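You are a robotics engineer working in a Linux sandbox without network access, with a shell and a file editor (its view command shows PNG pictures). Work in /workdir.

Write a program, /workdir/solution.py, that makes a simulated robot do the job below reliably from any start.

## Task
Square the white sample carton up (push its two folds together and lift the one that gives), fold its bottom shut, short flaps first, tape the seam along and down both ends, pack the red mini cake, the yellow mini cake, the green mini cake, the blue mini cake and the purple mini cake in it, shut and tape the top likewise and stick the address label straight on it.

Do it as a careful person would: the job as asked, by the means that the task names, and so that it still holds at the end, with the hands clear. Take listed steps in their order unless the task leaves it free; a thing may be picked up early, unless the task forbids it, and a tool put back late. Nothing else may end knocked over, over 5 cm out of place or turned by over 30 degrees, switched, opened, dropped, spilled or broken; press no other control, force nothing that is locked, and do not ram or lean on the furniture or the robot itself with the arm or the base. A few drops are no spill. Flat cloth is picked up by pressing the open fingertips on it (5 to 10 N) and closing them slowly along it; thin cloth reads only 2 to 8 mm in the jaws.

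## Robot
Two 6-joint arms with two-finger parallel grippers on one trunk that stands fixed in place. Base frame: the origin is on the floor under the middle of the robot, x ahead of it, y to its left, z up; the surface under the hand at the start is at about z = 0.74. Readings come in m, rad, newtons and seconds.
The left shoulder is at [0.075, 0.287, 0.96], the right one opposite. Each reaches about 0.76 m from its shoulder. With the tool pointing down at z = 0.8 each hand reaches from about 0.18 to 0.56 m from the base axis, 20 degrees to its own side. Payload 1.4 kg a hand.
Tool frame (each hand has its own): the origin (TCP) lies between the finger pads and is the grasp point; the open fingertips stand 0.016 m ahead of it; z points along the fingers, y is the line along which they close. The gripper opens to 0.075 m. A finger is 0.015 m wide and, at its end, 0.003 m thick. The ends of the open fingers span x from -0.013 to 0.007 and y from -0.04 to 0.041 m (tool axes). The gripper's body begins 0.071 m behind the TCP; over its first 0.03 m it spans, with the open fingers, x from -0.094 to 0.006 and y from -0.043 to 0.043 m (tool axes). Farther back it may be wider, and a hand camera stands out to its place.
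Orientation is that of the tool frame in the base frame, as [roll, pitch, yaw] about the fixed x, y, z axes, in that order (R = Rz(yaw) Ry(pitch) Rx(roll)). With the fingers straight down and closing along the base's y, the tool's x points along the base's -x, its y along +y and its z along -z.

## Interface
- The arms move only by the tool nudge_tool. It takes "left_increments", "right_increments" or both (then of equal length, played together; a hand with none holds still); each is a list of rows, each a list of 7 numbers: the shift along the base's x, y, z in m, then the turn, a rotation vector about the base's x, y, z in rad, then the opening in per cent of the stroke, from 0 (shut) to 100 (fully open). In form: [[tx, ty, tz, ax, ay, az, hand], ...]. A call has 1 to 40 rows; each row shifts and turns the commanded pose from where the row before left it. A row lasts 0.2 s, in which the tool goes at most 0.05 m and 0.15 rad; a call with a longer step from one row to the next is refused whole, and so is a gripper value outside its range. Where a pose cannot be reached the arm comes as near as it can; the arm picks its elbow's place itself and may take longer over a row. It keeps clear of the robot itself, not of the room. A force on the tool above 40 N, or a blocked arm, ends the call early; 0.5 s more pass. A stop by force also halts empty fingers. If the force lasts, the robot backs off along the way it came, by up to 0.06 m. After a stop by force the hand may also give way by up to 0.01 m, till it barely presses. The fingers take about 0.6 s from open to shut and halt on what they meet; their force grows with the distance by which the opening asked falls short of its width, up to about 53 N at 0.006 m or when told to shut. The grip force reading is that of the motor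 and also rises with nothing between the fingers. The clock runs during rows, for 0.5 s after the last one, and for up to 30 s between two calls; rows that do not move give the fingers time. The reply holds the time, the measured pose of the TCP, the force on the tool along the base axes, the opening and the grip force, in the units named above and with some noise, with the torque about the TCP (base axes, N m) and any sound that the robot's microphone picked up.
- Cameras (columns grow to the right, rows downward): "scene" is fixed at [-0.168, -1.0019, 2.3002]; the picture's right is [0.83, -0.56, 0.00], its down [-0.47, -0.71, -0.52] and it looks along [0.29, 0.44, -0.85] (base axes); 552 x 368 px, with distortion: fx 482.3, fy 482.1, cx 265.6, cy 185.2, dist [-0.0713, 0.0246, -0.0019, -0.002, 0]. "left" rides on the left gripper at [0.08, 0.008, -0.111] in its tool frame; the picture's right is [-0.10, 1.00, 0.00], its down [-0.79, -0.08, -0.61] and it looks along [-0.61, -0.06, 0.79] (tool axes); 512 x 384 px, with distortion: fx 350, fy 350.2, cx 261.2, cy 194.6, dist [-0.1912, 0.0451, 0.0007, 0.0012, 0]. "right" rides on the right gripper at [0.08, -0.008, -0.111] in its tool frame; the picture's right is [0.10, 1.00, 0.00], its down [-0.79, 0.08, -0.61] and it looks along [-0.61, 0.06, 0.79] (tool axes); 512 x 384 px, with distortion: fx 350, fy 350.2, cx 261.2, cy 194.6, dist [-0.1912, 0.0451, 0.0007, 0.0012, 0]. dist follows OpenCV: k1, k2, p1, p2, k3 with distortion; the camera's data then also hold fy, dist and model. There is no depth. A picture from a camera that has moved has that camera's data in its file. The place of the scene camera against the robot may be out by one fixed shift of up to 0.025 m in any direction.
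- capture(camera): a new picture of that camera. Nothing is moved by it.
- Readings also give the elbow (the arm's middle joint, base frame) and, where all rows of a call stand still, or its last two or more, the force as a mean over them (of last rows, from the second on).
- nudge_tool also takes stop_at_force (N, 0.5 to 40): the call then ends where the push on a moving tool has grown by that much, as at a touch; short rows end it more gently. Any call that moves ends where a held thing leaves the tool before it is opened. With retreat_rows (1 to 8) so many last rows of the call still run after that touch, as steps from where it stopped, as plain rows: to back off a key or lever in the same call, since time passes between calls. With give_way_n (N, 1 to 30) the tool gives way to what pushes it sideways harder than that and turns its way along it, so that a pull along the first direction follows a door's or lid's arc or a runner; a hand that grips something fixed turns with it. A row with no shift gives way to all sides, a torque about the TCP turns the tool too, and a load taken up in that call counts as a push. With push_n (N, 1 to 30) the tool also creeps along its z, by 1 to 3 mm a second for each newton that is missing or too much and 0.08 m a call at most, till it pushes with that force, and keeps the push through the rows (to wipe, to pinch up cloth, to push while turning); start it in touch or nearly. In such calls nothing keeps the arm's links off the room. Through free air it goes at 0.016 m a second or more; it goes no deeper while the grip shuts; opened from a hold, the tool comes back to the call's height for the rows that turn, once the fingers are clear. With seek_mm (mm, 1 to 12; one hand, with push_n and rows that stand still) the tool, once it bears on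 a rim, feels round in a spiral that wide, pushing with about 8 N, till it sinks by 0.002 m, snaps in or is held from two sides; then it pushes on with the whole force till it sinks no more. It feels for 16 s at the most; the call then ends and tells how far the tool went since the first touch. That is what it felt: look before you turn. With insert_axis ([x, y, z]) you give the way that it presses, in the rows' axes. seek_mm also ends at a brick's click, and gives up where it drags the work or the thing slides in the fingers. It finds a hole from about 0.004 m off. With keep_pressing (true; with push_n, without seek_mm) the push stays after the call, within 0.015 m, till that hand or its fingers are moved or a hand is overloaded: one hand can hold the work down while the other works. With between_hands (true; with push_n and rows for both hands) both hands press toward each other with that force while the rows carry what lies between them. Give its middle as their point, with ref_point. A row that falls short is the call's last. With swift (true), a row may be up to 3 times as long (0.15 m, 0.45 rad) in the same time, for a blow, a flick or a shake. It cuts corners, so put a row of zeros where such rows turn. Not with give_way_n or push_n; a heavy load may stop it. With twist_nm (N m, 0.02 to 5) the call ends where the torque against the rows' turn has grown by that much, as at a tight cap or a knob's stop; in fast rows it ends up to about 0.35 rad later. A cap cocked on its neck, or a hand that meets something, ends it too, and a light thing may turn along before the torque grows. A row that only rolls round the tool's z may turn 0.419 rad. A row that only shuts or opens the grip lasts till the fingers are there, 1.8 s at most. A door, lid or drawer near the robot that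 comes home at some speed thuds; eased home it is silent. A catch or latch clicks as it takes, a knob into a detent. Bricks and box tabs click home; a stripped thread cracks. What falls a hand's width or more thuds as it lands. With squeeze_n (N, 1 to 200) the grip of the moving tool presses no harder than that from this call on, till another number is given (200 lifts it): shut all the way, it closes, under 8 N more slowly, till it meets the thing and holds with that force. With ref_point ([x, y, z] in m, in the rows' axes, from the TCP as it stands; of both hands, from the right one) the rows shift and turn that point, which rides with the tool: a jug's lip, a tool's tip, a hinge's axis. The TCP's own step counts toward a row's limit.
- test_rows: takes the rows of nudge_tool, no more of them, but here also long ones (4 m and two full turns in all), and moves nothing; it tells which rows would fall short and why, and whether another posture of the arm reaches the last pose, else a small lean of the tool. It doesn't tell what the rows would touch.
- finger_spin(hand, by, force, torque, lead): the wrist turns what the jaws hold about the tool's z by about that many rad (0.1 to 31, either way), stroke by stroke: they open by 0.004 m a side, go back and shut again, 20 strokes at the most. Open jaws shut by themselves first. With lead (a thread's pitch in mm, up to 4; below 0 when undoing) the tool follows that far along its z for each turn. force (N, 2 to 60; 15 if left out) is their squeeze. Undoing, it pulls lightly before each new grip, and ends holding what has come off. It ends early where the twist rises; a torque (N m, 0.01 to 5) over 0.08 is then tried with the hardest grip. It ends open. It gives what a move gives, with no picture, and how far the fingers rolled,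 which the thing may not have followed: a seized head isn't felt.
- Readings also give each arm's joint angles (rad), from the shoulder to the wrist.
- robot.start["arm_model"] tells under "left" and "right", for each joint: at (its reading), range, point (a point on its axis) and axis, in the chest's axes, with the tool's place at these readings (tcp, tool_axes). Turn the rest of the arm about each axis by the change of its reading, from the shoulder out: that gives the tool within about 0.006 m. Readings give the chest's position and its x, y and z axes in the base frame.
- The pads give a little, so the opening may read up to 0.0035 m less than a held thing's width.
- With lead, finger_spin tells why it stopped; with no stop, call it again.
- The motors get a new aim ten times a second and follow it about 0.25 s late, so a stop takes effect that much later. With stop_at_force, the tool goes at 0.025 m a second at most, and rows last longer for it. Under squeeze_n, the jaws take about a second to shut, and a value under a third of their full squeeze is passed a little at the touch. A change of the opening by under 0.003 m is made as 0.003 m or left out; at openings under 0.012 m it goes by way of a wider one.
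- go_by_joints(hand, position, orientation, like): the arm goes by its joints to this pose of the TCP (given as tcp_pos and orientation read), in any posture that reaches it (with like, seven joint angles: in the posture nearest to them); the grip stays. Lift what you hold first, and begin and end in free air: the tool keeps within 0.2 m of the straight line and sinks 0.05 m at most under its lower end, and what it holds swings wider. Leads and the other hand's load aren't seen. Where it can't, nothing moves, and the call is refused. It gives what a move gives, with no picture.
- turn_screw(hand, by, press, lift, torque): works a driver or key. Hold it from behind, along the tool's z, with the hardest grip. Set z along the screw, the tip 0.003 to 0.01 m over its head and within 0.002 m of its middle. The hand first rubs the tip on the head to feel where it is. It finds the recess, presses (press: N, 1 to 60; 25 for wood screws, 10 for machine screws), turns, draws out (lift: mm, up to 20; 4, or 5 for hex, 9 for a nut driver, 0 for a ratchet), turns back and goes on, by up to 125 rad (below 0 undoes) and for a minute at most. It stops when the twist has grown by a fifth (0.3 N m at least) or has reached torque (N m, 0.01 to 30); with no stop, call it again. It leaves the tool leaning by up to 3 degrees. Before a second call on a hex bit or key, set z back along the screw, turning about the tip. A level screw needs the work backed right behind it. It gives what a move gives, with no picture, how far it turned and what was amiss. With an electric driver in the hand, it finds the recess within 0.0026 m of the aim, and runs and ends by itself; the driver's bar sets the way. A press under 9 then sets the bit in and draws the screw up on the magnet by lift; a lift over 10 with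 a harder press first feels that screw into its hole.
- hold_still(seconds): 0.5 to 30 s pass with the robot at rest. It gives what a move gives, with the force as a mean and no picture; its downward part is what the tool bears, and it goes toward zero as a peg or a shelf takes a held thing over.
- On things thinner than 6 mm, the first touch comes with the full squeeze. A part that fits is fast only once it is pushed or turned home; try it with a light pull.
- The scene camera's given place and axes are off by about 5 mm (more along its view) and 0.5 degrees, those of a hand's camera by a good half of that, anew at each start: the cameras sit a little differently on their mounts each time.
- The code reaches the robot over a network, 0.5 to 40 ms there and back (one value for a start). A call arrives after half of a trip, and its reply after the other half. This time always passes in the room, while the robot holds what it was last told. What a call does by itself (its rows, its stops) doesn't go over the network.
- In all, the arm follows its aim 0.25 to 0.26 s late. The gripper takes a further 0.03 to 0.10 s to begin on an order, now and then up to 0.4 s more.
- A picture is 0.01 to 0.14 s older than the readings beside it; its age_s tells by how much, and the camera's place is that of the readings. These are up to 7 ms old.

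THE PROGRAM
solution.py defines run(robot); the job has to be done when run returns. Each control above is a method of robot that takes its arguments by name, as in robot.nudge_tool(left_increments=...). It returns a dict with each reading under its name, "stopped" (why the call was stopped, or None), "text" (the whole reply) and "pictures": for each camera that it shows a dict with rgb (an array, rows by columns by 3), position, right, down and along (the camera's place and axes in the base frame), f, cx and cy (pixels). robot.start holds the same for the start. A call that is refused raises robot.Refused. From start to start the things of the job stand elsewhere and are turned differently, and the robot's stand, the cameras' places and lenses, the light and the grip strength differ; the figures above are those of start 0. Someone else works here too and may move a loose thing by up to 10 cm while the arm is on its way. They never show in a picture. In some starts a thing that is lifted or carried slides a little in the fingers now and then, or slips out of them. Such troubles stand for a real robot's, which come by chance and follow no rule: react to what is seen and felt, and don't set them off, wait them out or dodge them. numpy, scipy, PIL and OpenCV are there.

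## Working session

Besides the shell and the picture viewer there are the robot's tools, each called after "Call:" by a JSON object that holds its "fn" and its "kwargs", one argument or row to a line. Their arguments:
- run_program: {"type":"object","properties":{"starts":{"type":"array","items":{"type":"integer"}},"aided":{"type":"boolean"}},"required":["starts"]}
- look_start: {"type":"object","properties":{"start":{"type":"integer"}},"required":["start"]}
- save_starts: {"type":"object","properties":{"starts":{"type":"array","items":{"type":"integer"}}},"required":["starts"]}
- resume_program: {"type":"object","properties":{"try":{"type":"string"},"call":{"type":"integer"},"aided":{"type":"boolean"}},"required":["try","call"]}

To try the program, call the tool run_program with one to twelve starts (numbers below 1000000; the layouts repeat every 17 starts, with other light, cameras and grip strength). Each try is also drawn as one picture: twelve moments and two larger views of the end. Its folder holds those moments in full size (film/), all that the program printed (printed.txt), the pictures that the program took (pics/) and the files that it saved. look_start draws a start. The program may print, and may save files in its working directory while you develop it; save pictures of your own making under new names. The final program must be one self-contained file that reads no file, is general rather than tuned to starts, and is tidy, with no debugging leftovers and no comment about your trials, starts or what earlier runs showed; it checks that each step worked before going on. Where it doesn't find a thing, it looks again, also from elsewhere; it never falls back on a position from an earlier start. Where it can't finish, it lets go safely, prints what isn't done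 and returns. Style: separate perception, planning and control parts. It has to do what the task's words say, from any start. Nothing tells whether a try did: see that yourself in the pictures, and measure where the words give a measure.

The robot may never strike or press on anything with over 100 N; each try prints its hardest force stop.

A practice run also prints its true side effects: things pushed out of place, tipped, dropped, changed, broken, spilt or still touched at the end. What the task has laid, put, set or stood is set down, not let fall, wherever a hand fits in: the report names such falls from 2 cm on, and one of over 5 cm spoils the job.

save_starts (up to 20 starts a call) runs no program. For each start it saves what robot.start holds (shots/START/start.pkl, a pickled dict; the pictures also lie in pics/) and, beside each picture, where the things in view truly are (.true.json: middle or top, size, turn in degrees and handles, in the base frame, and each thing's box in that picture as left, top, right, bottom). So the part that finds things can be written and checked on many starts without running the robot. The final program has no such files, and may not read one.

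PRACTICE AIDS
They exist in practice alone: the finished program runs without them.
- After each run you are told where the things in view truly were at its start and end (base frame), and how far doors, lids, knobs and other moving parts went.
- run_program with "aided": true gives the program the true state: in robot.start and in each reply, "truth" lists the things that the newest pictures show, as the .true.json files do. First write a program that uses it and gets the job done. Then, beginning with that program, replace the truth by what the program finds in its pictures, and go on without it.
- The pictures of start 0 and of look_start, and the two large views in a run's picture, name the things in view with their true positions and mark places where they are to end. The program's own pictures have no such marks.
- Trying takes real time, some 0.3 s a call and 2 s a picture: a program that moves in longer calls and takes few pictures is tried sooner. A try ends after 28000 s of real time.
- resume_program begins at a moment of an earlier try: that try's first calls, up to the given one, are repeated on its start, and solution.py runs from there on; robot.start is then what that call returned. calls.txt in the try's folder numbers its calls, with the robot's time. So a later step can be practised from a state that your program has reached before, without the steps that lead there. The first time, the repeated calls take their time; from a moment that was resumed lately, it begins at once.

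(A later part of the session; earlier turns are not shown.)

```bash
cd /workdir/dev; cat job.py
```

```text
from worker import *


# =====================================================================================
# Control: the steps of the job
# =====================================================================================
TOP_SPOTS = {"left": (-0.092, 0, TOP + 0.002), "right": (0.092, 0, TOP + 0.002)}
SIDE_SPOTS = {"left": (-0.1, WIDTH / 2 + CARD, 0), "right": (0.1, WIDTH / 2 + CARD, 0)}
STOP_FORCE, TAPED_DEPTH = 6, 0.028


class Job(Worker):
    """Each step begins from the state that was last seen, so that it can be taken up again after a trouble."""

    def __init__(self, robot):
        super().__init__(robot)
        self.retry = 0

    # ---- the carton's place and shape ----------------------------------------------
    def still_in_place(self, evidences):
        """A quick check by a view that shows only a part of the carton."""
        confirm(edge_fit(self.carton, evidences) > 0.11 - 0.03 * self.retry, "the carton has been moved")

    def drag(self, goal, spots, force=4):
        """Slide the carton to a pose with fingertips that press on it. They slip a little, so they go a little beyond."""
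        arms, carton = self.arms, self.carton
        for span in (1, 0.7):
            paths, merit = plan_drag(arms, carton, goal, {hand: vec(span, 1, 1) * spot for hand, spot in spots.items()})
            if merit > 0.03:
                break
        if merit < 0:
            goal = between(carton.T, goal, 0.6)
            paths, merit = plan_drag(arms, carton, goal, {"right": np.mean(list(spots.values()), 0)})
        require(merit, "drag the carton")
        arms.travel({**PARK, **{hand: raised(path[0], 0.04) for hand, path in paths.items()}}, 0)
        self.move({hand: [raised(path[0], 0.004), Step(path[0], -force * EZ)] for hand, path in paths.items()}, speed=0.06)
        ways = {hand: unit(tf(path[-1], TIP) - tf(path[0], TIP) + 1e-9) for hand, path in paths.items()}
        self.move({hand: [Step(shifted(T, 0.009 * ways[hand]), force * (0.33 * ways[hand] - EZ)) for T in path[1:]]
                   for hand, path in paths.items()}, speed=0.08)
        self.move({hand: [arms.where(hand), raised(arms.where(hand), 0.04)] for hand in paths}, speed=0.1)
        self.see_carton(carton.moved_to(goal))

    def drag_to_site(self, plan, spots, force=4):
        """Drag the carton till the plan for its site leaves it where it is."""
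        for _ in range(3):
            there = plan(self.arms, self.carton)
            if there is self.carton:
                break
            self.drag(there.T, spots, force)

    def make_room(self):
        """Bring the flat carton to where it can be squared, and the loose things out of its way."""
        for enough in (0.06, 0.04, 0.02, 0, -0.02, -0.03):
            flat = self.carton
            there = plan_squaring_site(self.arms, flat, enough)
            self.clear(squaring_zone(self.arms, flat, there))
            if there is not flat:
                self.drag(there.T, {"left": (-0.15, 0.004, 0), "right": (0.11, 0.004, 0)}, 7)
            elif separation(self.see_carton(), flat) < 0.02:
                return
        raise Failure("the flat carton does not come to its place")

    def on_fold(self, flat):
        radius = norm(tf(self.arms.where("right"), TIP) - tf(on_table(*footing(flat)), (LENGTH / 2, 0, 0)))
        confirm(radius > 0.145, "the fingertip has slipped off the fold")

    def lead_fold(self, flat, *stages):
        """Lead the right fold along its arc through stages (angle, force), against the left fingertip on the other fold."""
        left, steps = fold_stop(flat), []
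        for angle, force in stages:
            T = on_arc(flat, angle)
            push = force * unit(tf(left, TIP) - tf(T, TIP))
            steps.append((Step(left, -push * vec(1, 1, 0) - min(STOP_FORCE, force / 2) * EZ), Step(T, push)))
        self.move(dict(zip(SIDE, zip(*steps))), speed=0.05)
        self.on_fold(flat)

    def meet_groove(self, flat, height):
        """Set the left fingertip on the table as a stop for one fold of the flat carton, and push the right one between the walls' ends
        at the other, at a height over the table as it feels it. The right hand repeats its approach till the joints' friction is made up for."""
        arms, u = self.arms, heading(footing(flat)[1])
        above = {"left": raised(fold_stop(flat), 0.01), "right": fold_tool("right", flat, 0.312, 0.008)}
        arms.travel({hand: raised(T, 0.04) for hand, T in above.items()}, 0)
        self.move({hand: [T] for hand, T in above.items()}, speed=0.08)
        arms.settle(above, 0.002, 2)
        self.move({"left": [raised(arms.aimed("left"), -0.02)], "right": [Step(raised(arms.aimed("right"), -0.008), -4 * EZ)]}, speed=0.04, rest=1)
        goal = fold_tool("right", flat, 0.287, height + tf(arms.where("right"), TIP)[2] - TABLE_Z)
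        T = goal
        for _ in range(7):
            self.move({"left": [Step(fold_stop(flat), -STOP_FORCE * EZ)], "right": [shifted(T, 0.035 * u), T, Step(T, -3 * u)]}, speed=0.04)
            error = tf(goal, TIP) - tf(arms.where("right"), TIP)
            if abs(error[2]) < 0.0009:
                break
            T = shifted(T, np.clip(0.7 * (error - (error @ u) * u), -0.004, 0.004))

    def buckle(self, flat):
        """Push the flat carton's folds together and lift the right one."""
        arms, u = self.arms, heading(footing(flat)[1])
        self.meet_groove(flat, (0.0087, 0.0078, 0.0096)[self.retry % 3])
        right = arms.aimed("right")
        for force, lift in ((12, 0), (25, 0), (25, 0.007), (25, 0.02)):
            self.move({"left": [Step(fold_stop(flat), force * u - STOP_FORCE * EZ)], "right": [Step(raised(right, lift), -force * u)]}, speed=0.03)
            self.on_fold(flat)
        self.lead_fold(flat, (15, 25), (25, 22), (35, 17))
        opened = norm(tf(arms.where("right"), TIP) - tf(arms.where("left"), TIP)) < 0.389
        if not opened:
            self.lead_fold(flat, (15, 17), (2, 12))
        confirm(opened, "the carton has not opened")

    def meet_fold(self, flat, angle):
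        """Set the fingertips on both folds of a carton that stands partly open."""
        arms, u = self.arms, heading(footing(flat)[1])
        left, right = fold_tool("left", flat, -0.137, 0), on_arc(flat, angle)
        outward = unit(heading(footing(flat)[1]) * np.cos(angle * DEG / 2) + EZ * np.sin(angle * DEG / 2))
        arms.travel({"left": raised(shifted(left, -0.01 * u), 0.04), "right": shifted(right, 0.04 * outward)}, 0)
        self.move({"left": [raised(left, 0.006), Step(left, -2 * EZ)], "right": [shifted(right, 0.016 * outward)]}, speed=0.06)
        arms.settle({"right": shifted(right, 0.016 * outward)}, 0.001)
        self.lead_fold(flat, (angle, 3), (angle, np.interp(angle, (20, 60, 90), (20, 9, 6))))

    def lean_over(self, flat, angle, seconds):
        """Lead the walls from their angle over to the other side and keep them there, so that they spring back square."""
        press = unit(-EZ - 0.22 * heading(footing(flat)[1]))
        self.lead_fold(flat, *[stage for stage in ((45, 13), (55, 10), (65, 8), (78, 6)) if stage[0] > angle], (max(angle, 90), 6))
        self.move({"left": [fold_tool("left", flat, -0.16, 0.04), fold_tool("left", flat, -0.24, 0.12)],
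                   "right": [Step(on_arc(flat, 94), 8 * press), Step(on_arc(flat, 98), 11 * press)]})
        self.go("right", *[Step(on_arc(flat, angle), 10 * press) for angle in (108, 116, 124, 132, 137)], speed=0.05)
        self.arms.rest(seconds)
        self.go("right", *[Step(on_arc(flat, angle), 2 * press) for angle in (125, 112, 100)], raised(on_arc(flat, 94), 0.008),
                raised(on_arc(flat, 94), 0.05), speed=0.06)
        self.see_carton(flat.sheared(0))

    def square(self):
        for seconds in (6, 10, 20):
            if self.carton.shear < 4 * DEG:
                break
            angle = 90 - self.carton.shear / DEG
            if angle < 12:
                self.make_room()
            self.guesses = [self.carton.sheared(shear * DEG) for shear in (0, 45)]
            if angle < 12:
                self.buckle(self.carton)
            else:
                self.meet_fold(self.carton, angle)
            self.lean_over(self.carton, angle, seconds)
        confirm(abs(self.carton.shear) < 12 * DEG, "the carton is not square")

    def stand_up(self, foot):
        self.drag_to_site(functools.partial(plan_rising_site, foot=foot), SIDE_SPOTS)
        arms, carton = self.arms, self.carton
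        meet, path, merit, standing = plan_stand_up(arms, carton, standing_site(arms, STANDING_YAW), foot)
        require(merit, "stand the carton up")
        arms.travel({"left": PARK["left"], "right": drawn_back(meet, FLAP_ENTRY)}, 0.05)
        self.arrive("right", meet, speed=0.06)
        self.go("right", Step(between(meet, path[0], 0.5), opening=0.02), Step(path[0], opening=0), rest=3, speed=0.05)
        confirm(0.0012 < arms.width("right") < 0.009, "the right hand has missed the flap")
        self.guesses = [standing.folded({FAR_FLAP: -10 * DEG}), carton]
        self.go("right", *[raised(T, -0.004 * (k >= 4)) for k, T in enumerate(path)][1:], speed=0.06, rest=1)
        arms.grip("right", 0.05)
        self.go("right", drawn_back(path[-1], 0.045), speed=0.08)
        confirm(not self.see_carton().lies, "the carton has fallen back")

    def lay_down(self):
        arms = self.arms
        self.drag_to_site(plan_turning_site, TOP_SPOTS)
        path, merit, lying_down = plan_lay_down(arms, self.carton)
        require(merit, "lay the carton down")
        arms.travel({"left": PARK["left"], "right": raised(path[0], 0.04)}, 0)
        self.arrive("right", raised(path[0], 0.008), speed=0.06)
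        arms.bias["right"] = (arms.aimed("right") - raised(path[0], 0.008))[:3, 3]
        self.guesses = [lying_down.moved_to(shifted(lying_down.T, 0.05 * lying_down.T[:3, 2])), self.carton]
        arms.track([{"right": [Step(T, -force * EZ)]} for T, force in zip(path, (4, 4, 3, 2, 1.5))], np.eye(3)[:2], speed=0.04)
        self.go("right", *[shifted(T, arms.bias["right"]) for T in path[5:]], speed=0.03)
        confirm(self.see_carton().lies, "the carton has not tipped over")

    def upend(self):
        """Stand the squared carton on its top flaps."""
        if self.carton.lies:
            self.square()
            self.stand_up(HEIGHT / 2 + FLAP)

    def turn_over(self):
        if self.carton.shut:
            self.lay_down()
        if self.carton.lies:
            self.stand_up(TOP)
        self.spread()

    # ---- flaps ---------------------------------------------------------------------
    def spread(self):
        """Slide the open carton to its site and bend its long flaps outward, clear of the short ones."""
        arms, site = self.arms, standing_site(self.arms, FOLDING_YAW)
        if self.carton.gapes and stands_at(self.carton, site, 0.025, 5 * DEG):
            return
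        paths, merit, spread = plan_spread(arms, self.carton, site, -46 * DEG)
        if merit < 0:
            self.slide_to(site)
            paths, merit, spread = plan_spread(arms, self.carton, site, -46 * DEG)
        require(merit, "spread the long flaps")
        self.pinch(paths)
        self.move({hand: [Step(T, -EZ) for T in path[2:5]] for hand, path in paths.items()}, speed=0.06)
        arms.rest(4)
        self.move({hand: [path[3], Step(path[3], opening=PINCH_OPENING)] for hand, path in paths.items()}, speed=0.08)
        self.move({hand: [path[5]] for hand, path in paths.items()})
        flaps = self.see_carton(spread).flaps
        confirm(max(flaps[key] for key in LONG_FLAPS) < -4 * DEG, "the long flaps do not stay spread")

    def fold(self, hand, pinch, roll, press, holding=None):
        """Bend a flap and keep the fingertip on it. The other hand, if it is holding a flap down, leaves when this one takes over."""
        arms = self.arms
        self.pinch({hand: pinch})
        self.go(hand, *roll[:3], speed=0.07)
        if holding:
            self.leave_flap(OTHER[hand], holding)
            self.park(OTHER[hand])
        for steps, speed in ((roll[3:], 0.07), (press[:2], 0.018), (press[2:] + press[-1:], 0.07)):
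            arms.track([{hand: [step]} for step in steps], EZ[None], speed=speed)

    def leave_flap(self, hand, steps):
        self.go(hand, steps[-2].T, raised(steps[2].T, 0.01), raised(steps[2].T, 0.06), speed=0.08)

    def fold_alone(self, hand, key, last, seconds):
        arms, carton = self.arms, self.carton
        plan = plan_fold(arms, hand, carton, key, last)
        self.park(OTHER[hand])
        self.fold(hand, *plan)
        arms.rest(seconds)
        self.leave_flap(hand, plan[2])
        self.see_carton(carton.folded({key: 0.64 * (last - 12) * DEG}))

    def crease(self, hand, key, last):
        """Bend a flap far beyond level, so that it springs back to level."""
        arms, carton = self.arms, self.carton
        steps = plan_crease(arms, hand, carton, key, last)
        arms.travel({OTHER[hand]: PARK[OTHER[hand]], hand: raised(steps[0].T, 0.03)}, steps[0].opening)
        arms.track([{hand: [step]} for step in steps[:1] * 2 + steps + steps[-1:]], sliding=True, speed=0.05)
        arms.rest(2)
        self.go(hand, *[Step(step.T, opening=step.opening) for step in steps[-2::-1]], raised(steps[0].T, 0.03), speed=0.06)
        self.see_carton(carton.folded({key: PI / 2}))

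    def fold_right_flap(self):
        if self.carton.flaps[RIGHT_FLAP] < 42 * DEG:
            self.fold_alone("right", RIGHT_FLAP, 100, 3 + 4 * self.retry)
            confirm(self.carton.flaps[RIGHT_FLAP] > 42 * DEG, "the right flap has sprung back")
        for last, enough in ((152, 82), (158, 80), (162, 75)):
            if self.carton.flaps[RIGHT_FLAP] < enough * DEG:
                self.crease("right", RIGHT_FLAP, last)
        confirm(self.carton.flaps[RIGHT_FLAP] > 71 * DEG, "the right flap does not stay down")

    def fold_far_flap(self):
        """The right hand folds the left short flap and holds it down till the far flap lies over it."""
        arms, carton = self.arms, self.carton
        short, far = plan_trapping(arms, carton)
        self.park("left")
        self.guesses = [carton.folded({LEFT_FLAP: 87 * DEG, FAR_FLAP: 50 * DEG})]
        self.fold("right", *short)
        self.fold("left", *far, holding=short[2])
        arms.rest(6)
        self.leave_flap("left", far[2])
        confirm(self.see_carton().traps_short_flaps, "the far flap does not lie over the short ones")

    def slide_to(self, site):
        slack = 0.75 ** self.retry
        for _ in range(2):
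            if stands_at(self.carton, site, 0.016 * slack, 4 * DEG * slack):
                break
            if self.carton.shut:
                self.drag(raised(site, self.carton.T[2, 3] - TABLE_Z), TOP_SPOTS)
                continue
            hand, path, there = plan_slide(self.arms, self.carton, site)
            self.park(OTHER[hand])
            self.pinch({hand: path})
            self.go(hand, Step(path[2], -0.5 * EZ), speed=0.04, turn=0.15)
            self.arms.settle({hand: path[2]}, 0.003, 2)
            self.go(hand, Step(path[2], opening=PINCH_OPENING), path[3], speed=0.08)
            self.see_carton(there)

    def close(self):
        """Fold the upper flaps shut, short ones first, and tape them."""
        if self.is_taped():
            return
        self.stage_gun()
        if not self.carton.traps_short_flaps:
            self.spread()
            self.fold_right_flap()
            self.fold_far_flap()
        for seconds in (6, 8, 12):
            if np.ptp(self.carton.gap) > 0.061:
                self.fold_alone("left", min(LONG_FLAPS, key=self.carton.flaps.get), 90, seconds)
        confirm(np.ptp(self.carton.gap) < 0.069, "the long flaps have sprung back")
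        self.slide_to(standing_site(self.arms, TAPING_YAW))
        self.take_gun(TAPING_GRIP)
        self.tape(self.sight_gun())
        confirm(self.is_taped(), "the tape does not run along the seam and down both ends")

    # ---- tape ----------------------------------------------------------------------
    def sight_gun(self):
        """Show the gun to the left camera, in line with the seam. Returns the tool's pose in the frame of the gun as it is seen."""
        arms, carton = self.arms, self.carton
        arms.travel({"right": gun_upright(carton, WALL_RUN + 0.04, TOP + 0.08, 110) @ TAPING_GRIP}, speed=0.15, turn=0.5)
        self.view_from(["left"], carton.at(END + 0.04, 0, TOP + 0.09), 0.42, carton.T[:3, :3] @ vec(1, 0, -0.6))
        self.still_in_place(self.look(["left"]))
        nose = find_nose(GunNose(arms.where("right") @ inv(TAPING_GRIP)), TAPING_GRIP, self.seen)
        confirm(nose, "the tape gun does not show in the hand")
        return inv(shifted(nose.T, -seam_offset(carton, self.seen))) @ arms.where("right")

    def hold_long_flaps(self):
        """Leaves the open left hand astride the seam, holding both flaps down."""
        arms, carton = self.arms, self.carton
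        hold = plan_press(arms, "left", carton, -0.075, STROKE, alone=False)
        astride = shifted(hold, np.mean(carton.gap) * carton.T[:3, 1])
        arms.travel({"left": raised(astride, 0.085)}, STROKE)
        self.arrive("left", raised(astride, 0.07), speed=0.06)
        self.go("left", raised(arms.aimed("left"), -0.025), Step(raised(hold, 0.025), -3 * EZ), Step(hold, -10 * EZ), Step(hold, -16 * EZ), speed=0.04)
        self.things["carton"], self.guesses = carton.closed(), [carton.closed(), carton.closed(52 * DEG)]
        confirm(abs(arms.where("left")[2, 3] - hold[2, 3]) < 0.016, "the long flaps are not down")

    def tape(self, grip):
        """Roll the gun up the right wall, along the seam and down the left wall, and cut the tape. The left hand holds the carton:
        first astride the seam, then beside it."""
        arms, carton = self.arms, self.carton.closed()
        R = carton.T[:3, :3]

        def step(x, z, raise_by, fx=0.0, fz=0.0):
            T = shifted(gun_upright(carton, x, z, raise_by), -ROLLER_DRIFT * (fz < -2 and x < 0.05) * R[:, 1])
            return Step(T @ grip, R @ vec(fx, 0, fz), inv(grip)[:3, 3])

        def roll(steps, lower=0.0, may_snap=False):
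            """Returns how far the roller has gone beyond its last aim."""
            for s in [s.shifted(-lower * EZ) for s in steps]:
                pressing = R.T @ s.wrench[:3]
                brace = Step(arms.aimed("left"), -HOLDING_FORCE * EZ - 0.6 * pressing[0] * R[:, 0])
                arms.track([{"right": [s]}], R.T[np.abs(pressing) < 1.2], meanwhile={"left": [brace]}, speed=0.05)
                beyond = (tf(arms.where("right"), s.at) - tf(s.T, s.at)) @ unit(s.wrench[:3] + 1e-9)
                confirm(norm(pressing) < 3 or beyond < 0.022, "the tape gun has lost touch with the carton")
                confirm(may_snap or not arms.heard("snap"), "the tape has torn")
            return beyond

        steps = [step(x, z, raise_by, fx, fz) for (x, z, _, _, fx, fz), raise_by in zip(TAPE_PATH, plan_taping(arms, carton, grip))]
        cuts = [step(-WALL_RUN, TAPE_PATH[-1][1], raise_by, 4, 0) for raise_by in (42, 50, 56, 62)]
        off = step(-WALL_RUN - 0.025, TAPE_PATH[-1][1], 42)
        self.hold_long_flaps()
        hold = plan_hold(arms, carton, steps[HAND_OVER:] + cuts + [off])
        arms.travel({"right": steps[0].T}, speed=0.15, turn=0.5)
        roll(steps[:UNDER_WAY], may_snap=True)
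        lower = np.clip(roll(steps[UNDER_WAY:HAND_OVER + 1]) - GRIP_GIVE, 0, 0.012)
        self.go("left", arms.aimed("left"), raised(arms.aimed("left"), 0.035))
        arms.travel({"left": raised(hold, 0.03)}, 0)
        self.go("left", hold, Step(hold, -16 * EZ), speed=0.06)
        roll(steps[HAND_OVER + 1:-1], lower)
        for cut in steps[-1:] + cuts:
            roll([cut], lower, may_snap=True)
            if arms.heard("snap"):
                break
        self.move({"right": [off], "left": [Step(hold, -12 * EZ)]}, speed=0.05)
        self.go("left", hold, raised(hold, 0.03))
        self.park("left")
        self.put_down("right")
        self.see_carton()

    def is_taped(self):
        """Judge the tape by the last look at the carton."""
        return self.carton.shut and taped_share(self.carton, self.seen, -0.115, 0.115) > 0.85 and all(map(self.end_is_taped, SIDE))

    def end_is_taped(self, hand):
        """Whether the tape runs down the end wall on this hand's side. The hand takes a closer look if the last one does not show that."""
        carton, side = self.carton, -SIDE[hand]
        for sight in ((-side, 0.2, -0.2), (-side, 0.3, -0.6)):
            with contextlib.suppress(Failure):
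                if taped_depth(carton, self.seen, side) < TAPED_DEPTH:
                    self.view_from([hand], carton.at(side * END, 0, 0.02), 0.33, carton.T[:3, :3] @ sight)
                    self.look([hand])
        return taped_depth(carton, self.seen, side) >= TAPED_DEPTH

    # ---- cakes and label -----------------------------------------------------------
    def look_inside(self):
        self.arms.travel({"right": plan_view(self.arms, "right", self.carton.at(0, 0.05, 0), -EZ)}, speed=0.16, turn=0.55)
        return self.look(["right"])

    def is_packed(self, name):
        return holds(self.carton, name, self.seen) or holds(self.carton, name, self.look_inside())

    def pack(self, name):
        arms = self.arms
        if name not in self.things and self.is_packed(name):
            return
        self.spread()
        paths, setting = plan_packing(arms, self.carton, COLOURS.index(name))

        def merits():
            return np.minimum(setting, cake_merits(arms, "right", name, self.known(name).T).max(1) + 0.04)

        enough = min(0.09, setting.max() - 0.02)
        if merits().max() < enough:
            self.move_cake(name, self.carton.points(), setting > enough)
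        self.park("left")
        tilt = best(range(len(paths)), merits(), "pack the %s cake" % name, 0.2, -0.0002 * np.abs(CAKE_TILTS))
        entry, above, low, there, clear = paths[tilt]
        self.pick_cake("right", name, tilt)
        self.still_in_place(self.look_inside())
        arms.travel({"right": entry}, speed=0.16, turn=0.55)
        self.arrive("right", above, speed=0.1)
        arms.bias["right"] = (arms.aimed("right") - above)[:3, 3]
        arms.track([{"right": [Step(T)]} for T in (low, there, raised(there, -0.004))], speed=0.06)
        del self.loads["right"]
        arms.let_go("right", 0.066)
        self.go("right", clear, entry, speed=0.1)
        arms.grip("right", STROKE, 1, squeeze_n=200)
        self.see_carton()
        confirm(self.is_packed(name), "the %s cake does not show in the carton" % name)

    def take_label(self):
        """Peel the label off its feeder by its free end, which the slanting fingers bend upward. Returns the tool's pose in the label's frame."""
        arms = self.arms
        self.drag_to_site(plan_labelling_site, TOP_SPOTS, 6)
        self.park("right")
        label = self.see("feeder", "left", 0.33).T
        confirm(share("white", self.seen, label, (-0.02, 0.05), (-0.03, 0.03)) > 0.4, "there is no label on the feeder")
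        grip = best(LABEL_GRIPS, label_merits(arms, self.carton), "take the label", 0.15, -0.001 * np.arange(len(LABEL_GRIPS)))
        arms.travel({"left": shifted(label @ grip, -0.04 * label[:3, 0])}, 0.035)
        self.go("left", label @ grip, speed=0.04)
        self.arrive("left", raised(label @ grip, Feeder.OVERHANG * abs(grip[0, 1])), speed=0.04)
        arms.grip("left", 0, 5)
        self.go("left", *[shifted(label @ grip, rise * EZ - back * label[:3, 0]) for rise, back in ((0.018, 0.005), (0.05, 0.03))], speed=0.025)
        self.go("left", shifted(label @ grip, 0.14 * EZ - 0.06 * label[:3, 0]), speed=0.06)
        arms.take("left", carried(inv(grip), balls((-0.03, 0, -0.015), (0.03, 0, -0.055), 0.04, 2)))
        return grip

    def lay_label(self, grip):
        """Lower the label onto the carton, free end first; the right hand holds that end while the left lets go."""
        arms = self.arms
        for _ in range(3):
            carton = self.carton
            arms.travel({"left": label_on(carton, 0, 0.1) @ grip}, speed=0.12, turn=0.4)
            if separation(self.see_carton(hands=["right"]), carton) < 0.02:
                break
        self.arrive("left", label_on(carton, 0, 0.075, 5) @ grip, speed=0.05)
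        offset = (arms.aimed("left") - label_on(carton, 0, 0.075, 5) @ grip)[:3, 3]
        self.go("left", *[shifted(label_on(carton, 0, height, pitch) @ grip, offset) for height, pitch in ((0.04, 15), (0.012, 12))], speed=0.03)
        arms.take("left", NOTHING)
        dab = plan_press(arms, "right", carton, 0.015, alone=False)
        arms.travel({"right": raised(dab, 0.05)}, 0)
        self.go("right", dab, Step(dab, -8 * EZ), speed=0.05)
        arms.grip("left", 0.014)
        self.go("left", label_on(carton, 0.05, 0.012, 12) @ grip, speed=0.02)
        self.go("left", label_on(carton, 0.07, 0.07, 20) @ grip)
        self.go("right", dab, raised(dab, 0.05))

    def is_labelled(self):
        """Whether, in the last look at the carton, something hides the middle of its tape."""
        return taped_share(self.carton, self.seen, -0.055, 0.025) < 0.25

    def stick_label(self):
        self.see_carton()
        if not self.is_labelled():
            self.lay_label(self.take_label())
        self.park("left")
        for x in (0.028, -0.015, -0.055):
            dab = plan_press(self.arms, "right", self.carton, x, 0.04)
            self.arms.travel({"right": raised(dab, 0.04)}, 0.04)
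            self.go("right", dab, Step(dab, -7 * EZ), dab, raised(dab, 0.04), speed=0.06)
        self.see_carton()
        confirm(self.is_labelled(), "the label does not show on the carton")

    # ---- the whole job -------------------------------------------------------------
    def steps(self):
        return [("find the things", self.survey), ("square the carton up", self.upend), ("fold and tape its bottom", self.close),
                ("turn it over", self.turn_over), *[("pack the %s cake" % name, functools.partial(self.pack, name)) for name in COLOURS],
                ("shut and tape the top", self.close), ("stick the label on", self.stick_label)]

    def attempt(self, step, tries=6):
        """Take a step, again after each trouble, and with smaller margins where there is no room. Returns whether it worked."""
        troubles, self.arms.leeway = (Failure, self.arms.robot.Refused), 0.0
        for self.retry in range(tries):
            try:
                step()
                return True
            except troubles as trouble:
                print("Trouble: %s." % trouble)
                self.arms.leeway += 0.03 * isinstance(trouble, Cramped)
            with contextlib.suppress(*troubles):
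                self.recover()
        return False


def run(robot):
    job = Job(robot)
    left_to_do = [what for what, _ in itertools.dropwhile(lambda step: job.attempt(step[1]), job.steps())]
    for what, step in (("put the tape gun back", job.return_gun), ("draw the hands back", functools.partial(job.park, *SIDE))):
        if not job.attempt(step, 3):
            left_to_do.append(what)
    print("Not done: %s." % "; ".join(left_to_do) if left_to_do else "The carton is packed, taped and labelled.")
```

```bash
cd /workdir/dev; cat worker.py; cat mover.py
```

```text
from plans import *


# =====================================================================================
# Control: looking at the things and handling the loose ones
# =====================================================================================
SURVEY = {
    "left": [(-0.4, -0.4, 2.1, 1.3, 1.3, -1.6), (0.8, 0.1, 2.1, 1.1, 2.4, -1.0), (0.6, 0.3, 1.4, 1.2, 1.8, -0.8),
             (0.6, 0.1, 1.6, 1.0, 1.6, 0.4), (0.4, -0.4, 2.3, 0.4, 1.2, 1.7), (0.2, 0.0, 2.2, 0.3, 0.8, 1.4),
             (0.2, 0.4, 1.7, 1.3, 0.8, 1.6), (0.0, 0.0, 1.5, 1.4, 1.57, 0.0)],
    "right": [(0.7, -0.1, 2.2, 0.5, 2.4, -0.9), (0.0, -0.2, 2.2, 0.7, 2.3, -1.8), (-0.8, 0.4, 1.4, 1.3, 1.6, -1.1),
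              (-0.8, 0.0, 2.1, 0.9, 0.9, 1.4), (-0.3, 0.0, 1.7, 1.3, 1.8, 1.6), (0.4, 0.2, 1.3, 1.4, 1.5, 1.5),
              (0.2, 0.3, 1.9, 0.8, 0.8, 1.8), (0.0, -0.1, 1.5, 1.3, 1.57, 0.0)]}
SIGHT = {"left": unit(vec(0.25, -0.6, -0.75)), "right": unit(vec(0.4, 0.3, -0.85))}
LOOKOUTS = (("left", 0.4, 0.05), ("right", 0.42, -0.55), ("left", 0.6, 0.2), ("right", 0.3, -0.25), ("left", 0.62, -0.1),
            ("right", 0.65, -0.4), ("left", 0.3, 0.3), ("right", 0.45, -0.1))


def confirm(condition, otherwise):
    if not condition:
        raise Failure(otherwise)


class Worker:
    """Keeps track of where the things are, and takes and puts the loose ones."""

    def __init__(self, robot):
        self.arms = Mover(robot)
        self.things = self.arms.things
        self.palettes = {}
        self.seen = []      # the evidence of the last look
        self.guesses = []   # states in which the present motion may leave the carton
        self.loads = {}     # for a hand that holds something: its name, the thing where it lay, and the tool's pose in its frame
        self.gun_home = None

    @property
    def carton(self):
        return self.things["carton"]

    # ---- looking -------------------------------------------------------------------
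    def survey(self):
        """Look over the whole table, calibrate the arms on it and find the things."""
        arms, views = self.arms, []
        arms.swing({hand: [PARK[hand]] for hand in SIDE})
        for hand in SIDE:
            for posture in SURVEY[hand]:
                arms.jump(hand, vec(*posture))
                arms.rest()
                views.append(arms.look(hand))
            arms.jump(hand, PARK[hand])
        models, misfit = calibrate(views)
        confirm(misfit < 1.5, "the views of the table do not fit together")
        arms.adopt(models)
        self.palettes = {hand: Palette([view for view in views if view.hand == hand]) for hand in SIDE}
        self.things.update(find_things([Evidence(view, self.palettes[view.hand]) for view in views]))
        for name in SOUGHT:
            self.known(name)

    def look(self, hands, on_wood=None):
        self.arms.rest()
        self.seen = [Evidence(self.arms.look(hand), self.palettes[hand], self.arms.body(OTHER[hand]), on_wood) for hand in hands]
        return self.seen

    def view_from(self, hands, target, distance=0.42, sight=None):
        def viewpoints(hands):
            poses = {}
            for hand in hands:
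                poses[hand] = plan_view(self.arms, hand, target, SIGHT[hand] if sight is None else sight, distance, poses.get(OTHER[hand]))
            return poses

        try:
            self.arms.travel(viewpoints(hands), STROKE)
        except Failure:
            for hand in hands:
                self.arms.travel(viewpoints([hand]), STROKE)

    def look_for(self, name, thing):
        """Search the whole table for a thing, from more and more places."""
        evidences, others = [], [other for key, other in self.things.items() if key not in (name, "table")]
        for hand, x, y in LOOKOUTS:
            with contextlib.suppress(Failure):
                self.park(OTHER[hand])
                self.view_from([hand], vec(x, y, TABLE_Z), 0.5, vec(x - 0.2, 0, -0.7))
                evidences += self.look([hand])
                found = find_anywhere(thing, evidences, self.things["bench"], others)
                if found:
                    self.things[name] = found
                    return found
        raise Failure("the %s is not to be found" % (name + " cake" * (name in COLOURS)))

    def known(self, name):
        return self.things.get(name) or self.look_for(name, SOUGHT[name])

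    def still_there(self, name, hand, tolerance, **options):
        """Measure a thing anew from where the hand is. One that does not show is no longer known."""
        expected = self.things.pop(name)
        found = find(expected, self.look([hand]), **options)
        confirm(found, "the %s is gone from its place" % (name + " cake" * (name in COLOURS)))
        self.things[name] = found
        return separation(found, expected) < tolerance

    def see(self, name, hand, distance):
        for _ in range(3):
            self.view_from([hand], self.known(name).middle, distance)
            if self.still_there(name, hand, 0.04):
                break
        return self.things[name]

    def see_carton(self, *guesses, hands=tuple(SIDE)):
        """Measure the carton anew, and note loose things that have moved. The given hands are free to move for a good view."""
        guesses, self.guesses = guesses or self.guesses or [self.carton], []
        for _ in range(3):
            self.things["carton"] = guesses[0]
            self.view_from(hands, guesses[0].middle)
            self.look(SIDE, lambda points: np.abs(self.things["bench"].inside(points) - 0.25) < 0.25)
            self.things["carton"] = find_carton(guesses, self.seen)
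            if norm(self.carton.middle - guesses[0].middle) < 0.05:
                break
            guesses = [self.carton]
        if likeness(self.carton, self.seen) < 0.6:
            self.look_for("carton", self.carton)
        self.things.update(find_moved({name: self.things[name] for name in ("gun", *COLOURS) if name in self.things}, self.seen))
        return self.carton

    # ---- small motions -------------------------------------------------------------
    def park(self, *hands):
        away = [hand for hand in hands if np.abs(self.arms.posture(hand) - PARK[hand]).max() > 0.02]
        self.arms.travel({hand: PARK[hand] for hand in away})

    def move(self, paths, **options):
        stop = self.arms.follow(paths, **options)
        confirm(not stop, "an arm was stopped: %s" % stop)

    def go(self, hand, *path, **options):
        self.move({hand: path}, **options)

    def arrive(self, hand, T, **options):
        self.go(hand, T, **options)
        self.arms.settle({hand: T})

    def pinch(self, paths):
        """Hands come by the first pose of their paths to the second, and take a flap there."""
        arms, poses = self.arms, {hand: path[1] for hand, path in paths.items()}
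        arms.travel({hand: path[0] for hand, path in paths.items()}, PINCH_OPENING)
        self.move({hand: [T] for hand, T in poses.items()}, speed=0.08)
        arms.settle(poses, 0.003, 2)
        self.move({hand: [Step(arms.aimed(hand), opening=0)] for hand in poses}, rest=3)
        for hand in poses:
            confirm(0.0012 < arms.width(hand) < 0.009, "the %s hand has missed the flap" % hand)

    def withdraw(self, hand):
        """Open a hand and draw it back from whatever it touches."""
        arms, here = self.arms, self.arms.where(hand)
        arms.go(hand, here)
        arms.let_go(hand, min(STROKE, max(PINCH_OPENING, arms.width(hand) + 0.01)))
        for T in (raised(drawn_back(here, 0.04), 0.015), raised(drawn_back(here, 0.05), 0.08)):
            if arms.merits(hand, T, without=("carton",), alone=False) > 0:
                arms.go(hand, T)

    def recover(self):
        """After a trouble: stop pressing, put back what the hands still hold, draw them away and look at the carton."""
        arms = self.arms
        arms.follow({hand: [arms.where(hand)] for hand in self.loads or SIDE})
        for hand in list(self.loads):
            if arms.width(hand) < self.loads[hand][1].THICKNESS:
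                del self.loads[hand]
            elif self.loads[hand][0] in COLOURS:
                arms.go(hand, raised(arms.where(hand), max(0, TABLE_Z + 0.24 - arms.where(hand)[2, 3])))
        for hand in sorted(SIDE, key=lambda hand: hand not in self.loads):
            with contextlib.suppress(Failure):
                self.put_down(hand) if hand in self.loads else self.withdraw(hand)
        self.park(*(set(SIDE) - set(self.loads)))
        for hand in list(self.loads):
            self.put_down(hand)
        for hand in SIDE:
            arms.grip(hand, STROKE, 1, squeeze_n=200)
        if "carton" in self.things:
            self.see_carton(self.carton, *self.guesses)

    # ---- loose things --------------------------------------------------------------
    def lift(self, hand, name, grip, height, speed):
        thing = self.things.pop(name)
        self.loads[hand] = name, thing, grip
        self.arms.take(hand, carried(inv(grip), thing.BALLS), thing.MASS, tf(inv(grip), thing.CENTRE))
        self.go(hand, raised(thing.T @ grip, height), speed=speed)

    def put_down(self, hand, T=None):
        """Set what the hand holds on the table, with the tool at T or else where it was taken."""
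        arms, (name, thing, grip) = self.arms, self.loads[hand]
        T = thing.T @ grip if T is None else T
        arms.travel({hand: raised(T, 0.05)}, speed=0.14, turn=0.5)
        self.go(hand, raised(T, 0.015), speed=0.08)
        arms.settle({hand: raised(T, 0.015)}, 0.004, 1)
        self.go(hand, Step(raised(arms.aimed(hand), -0.016), -5 * thing.MASS * EZ, tf(inv(grip), thing.CENTRE)), speed=0.04)
        del self.loads[hand]
        self.things[name] = thing.moved_to(T @ inv(grip))
        arms.let_go(hand, min(STROKE, arms.width(hand) + 0.028))
        self.go(hand, raised(T, 0.06))
        arms.grip(hand, STROKE, 1, squeeze_n=200)

    def pick_cake(self, hand, name, tilt):
        """Take a cake with the given tilt of the tool."""
        arms, grips = self.arms, cake_grips([CAKE_TILTS[tilt]], CAKE_YAWS)
        for _ in range(3):
            cake = self.things[name]
            swing = np.abs(arms.model[hand].rough_joints(cake.T @ grips) - arms.posture(hand)).max(1)
            grip = best(grips, cake_merits(arms, hand, name, cake.T)[tilt], "take the %s cake" % name, 0.15, -0.005 * swing)
            arms.travel({hand: raised(cake.T @ grip, 0.06)}, CAKE_OPENING)
            if self.still_there(name, hand, 0.015):
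                break
        T = self.things[name].T @ grip
        self.go(hand, raised(T, 0.04), raised(T, 0.002), speed=0.08)
        arms.settle({hand: T})
        arms.grip(hand, 0, 8, squeeze_n=3)
        confirm(0.044 < arms.width(hand) < 0.06, "the %s cake is not in the hand" % name)
        self.lift(hand, name, grip, 0.07, 0.1)

    def move_cake(self, name, zone, tilts=None):
        hand, tilt, there = plan_cake_move(self.arms, name, zone, tilts)
        self.park(OTHER[hand])
        self.pick_cake(hand, name, tilt)
        self.put_down(hand, there)

    def take_gun(self, grip):
        arms = self.arms
        for _ in range(3):
            gun = self.see("gun", "right", 0.36)
            require(gun_merits(arms, gun, grip[None])[0], "take the tape gun")
            arms.travel({"right": raised(gun.T @ grip, 0.07)}, STROKE)
            if stays(gun, self.look(["right"])):
                break
        self.go("right", Step(raised(gun.T @ grip, 0.05), opening=0.05), gun.T @ grip, speed=0.08)
        arms.settle({"right": gun.T @ grip})
        arms.grip("right", 0, 5)
        confirm(0.017 < arms.width("right") < 0.031, "the tape gun is not in the hand")
        self.gun_home = self.gun_home or gun
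        self.lift("right", "gun", grip, 0.05, 0.05)

    def move_gun(self, places, liking, taping=False):
        grip, place = plan_gun_move(self.arms, self.things["gun"], places, liking, taping)
        self.take_gun(grip)
        self.put_down("right", place.T @ grip)

    def stage_gun(self):
        """Lay the gun so that the hand can take it for taping."""
        gun = self.known("gun")
        if gun_merits(self.arms, gun, TAPING_GRIP[None])[0] < 0.03:
            places = gun_places((22, 28, 34, 40))
            self.move_gun(places, [-separation(place, self.gun_home or gun) for place in places], True)

    def return_gun(self):
        home = self.gun_home
        if home and separation(self.known("gun"), home) > 0.02:
            nearer = unit((arm_base("right") - home.middle) * vec(1, 1, 0))
            self.move_gun([home.moved_to(shifted(home.T, shift * nearer)) for shift in (0, 0.012, 0.024)], (0, -1, -2))
            confirm(separation(self.see("gun", "right", 0.36), home) < 0.05, "the tape gun is not back in its place")

    def clear(self, zone):
        """Move the cakes and the gun away from the zone's points, and fetch cakes that the carton would hem in."""
        arms = self.arms
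        for name in COLOURS:
            if self.known(name) and (clearance(arms, zone, [name]) < 0.012 or hemmed_in(arms, name)):
                self.move_cake(name, zone)
        gun = self.known("gun")
        if clearance(arms, zone, ["gun"]) < 0.012:
            places = [place for place in gun_places((0, 12, 24, 30, 36)) if min(block.distance(zone).min() for block in place.blocks()) > 0.02]
            self.move_gun(places, [0.2 * (gun_merits(arms, place, TAPING_GRIP[None])[0] > 0.06) - separation(place, gun) for place in places])
from search import *


PARK = {"left": vec(-0.5, -0.3, 1.7, 1.3, 1.57, 0), "right": vec(-0.7, -0.3, 1.7, 1.3, 1.57, 0)}
NOTHING = np.zeros((0, 4))


class Mover(Arms):
    """Arms that find their own way among the known things."""

    def __init__(self, robot):
        super().__init__(robot)
        self.things = {"table": TABLE, "trunk": TRUNK}
        self.held = {hand: NOTHING for hand in SIDE}
        self.leeway = 0.0  # merit that is granted to every pose

    def blocks(self, without=()):
        return [block for name, thing in self.things.items() if name not in without for block in thing.blocks()]

    @contextlib.contextmanager
    def supposing(self, changes):
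        """Plan as if the named things were as given; None stands for gone."""
        known = self.things
        self.things = {name: thing for name, thing in {**known, **changes}.items() if thing}
        try:
            yield
        finally:
            self.things = known

    def shape(self, hand, opening=None):
        return np.vstack([hand_balls(hand, self.goal[hand].opening if opening is None else opening), self.held[hand]])

    def posture(self, hand):
        return self.model[hand].joints_for(self.aimed(hand))

    def spheres(self, hand, poses, opening=None):
        return arm_balls(self.model[hand], self.model[hand].rough_joints(np.asarray(poses)), self.shape(hand, opening))

    def body(self, hand):
        """Spheres round the arm as it stands, without its load."""
        return arm_balls(self.model[hand], self.joints(hand), hand_balls(hand, self.goal[hand].opening))

    def commanded_spheres(self, hand, steps, opening):
        return arm_balls(self.model[hand], [self.command_joints(hand, step) for step in steps], hand_balls(hand, opening))

    def room(self, hand, opening=None, without=(), alone=False):
        other = OTHER[hand]
        return Room(self.model[hand], self.shape(hand, opening), self.blocks(without), None if alone else self.spheres(other, self.aimed(other)))

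    def merits(self, hand, poses, opening=None, without=(), touched=(), alone=True, ends=2):
        """How roomy each pose is: the least of joint margin (rad) and clearance (dm).
        The fingers' ends count for nothing, and the hand may come close to the touched blocks."""
        poses = np.asarray(poses)
        postures = self.model[hand].rough_joints(poses.reshape(-1, 4, 4))
        merits = joint_margin(postures)
        reached = merits > -0.05 - self.leeway
        if reached.any():
            room = self.room(hand, opening, without, alone)
            room.in_hand = room.in_hand[ends:]
            room_merits = 10 * room.clearance(postures[reached])
            if touched:
                room_merits = np.minimum(room_merits, 0.05 + 20 * gaps(*arm_balls(room.model, postures[reached], room.in_hand), touched))
            merits[reached] = np.minimum(merits[reached], room_merits)
        return merits.reshape(poses.shape[:-2]) + self.leeway

    def way(self, hand, target, opening):
        q = self.model[hand].joints_for(self.within_reach(hand, target)) if np.ndim(target) == 2 else target
        if joint_margin(q) < -0.1:
            raise Failure("a pose is beyond the reach of the %s arm" % hand)
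        shunned = self.blocks(set(self.things) - {"carton"})
        return self.room(hand, max(self.goal[hand].opening, opening)).route(self.posture(hand), q, shunned)

    def travel(self, targets, opening=None, **options):
        """Move hands to postures or poses, round whatever is in the way; both at once where they stay well apart."""
        opening = {hand: self.goal[hand].opening if opening is None else opening[hand] if isinstance(opening, dict) else opening for hand in targets}
        waiting = list(targets)
        while waiting:
            routes = {hand: route for hand in waiting for route in [self.way(hand, targets[hand], opening[hand])] if route}
            if not routes:
                stuck = OTHER[waiting[0]]
                if len(waiting) < 2 or norm(self.posture(stuck) - PARK[stuck]) < 0.01:
                    raise Failure("the %s arm has no free way" % waiting[0])
                self.travel({stuck: PARK[stuck]})
                continue
            if len(routes) == 2:
                a, b = (arm_balls(self.model[hand], self.postures_along(hand, routes[hand]), self.shape(hand, STROKE)) for hand in SIDE)
                if min(gaps_between((a[0][i], a[1]), (b[0][j], b[1])).min() for i, j in (np.s_[5:, :-5], np.s_[:, :], np.s_[:-5, 5:])) < 0.03:
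                    del routes["left"]
            stop = self.swing(routes, opening, **options)
            if stop:
                raise Failure("an arm was stopped on its way: %s" % stop)
            waiting = [hand for hand in waiting if hand not in routes]
        for hand in self.adrift & set(targets):
            with contextlib.suppress(self.robot.Refused):
                self.jump(hand, inverse(hand, self.aim[hand]), self.goal[hand])

    def take(self, hand, spheres, mass=0.0, centre=(0, 0, 0)):
        """From now on the hand carries these spheres and this mass, given in the tool frame."""
        self.held[hand], self.model[hand].load = spheres, (mass, np.asarray(centre, float))

    def let_go(self, hand, opening):
        """Open the hand where it is, with no push left in the arm that would throw it down."""
        self.take(hand, NOTHING)
        self.play({hand: [Step(raised(self.where(hand), 0.002), opening=opening)] * 3})
```

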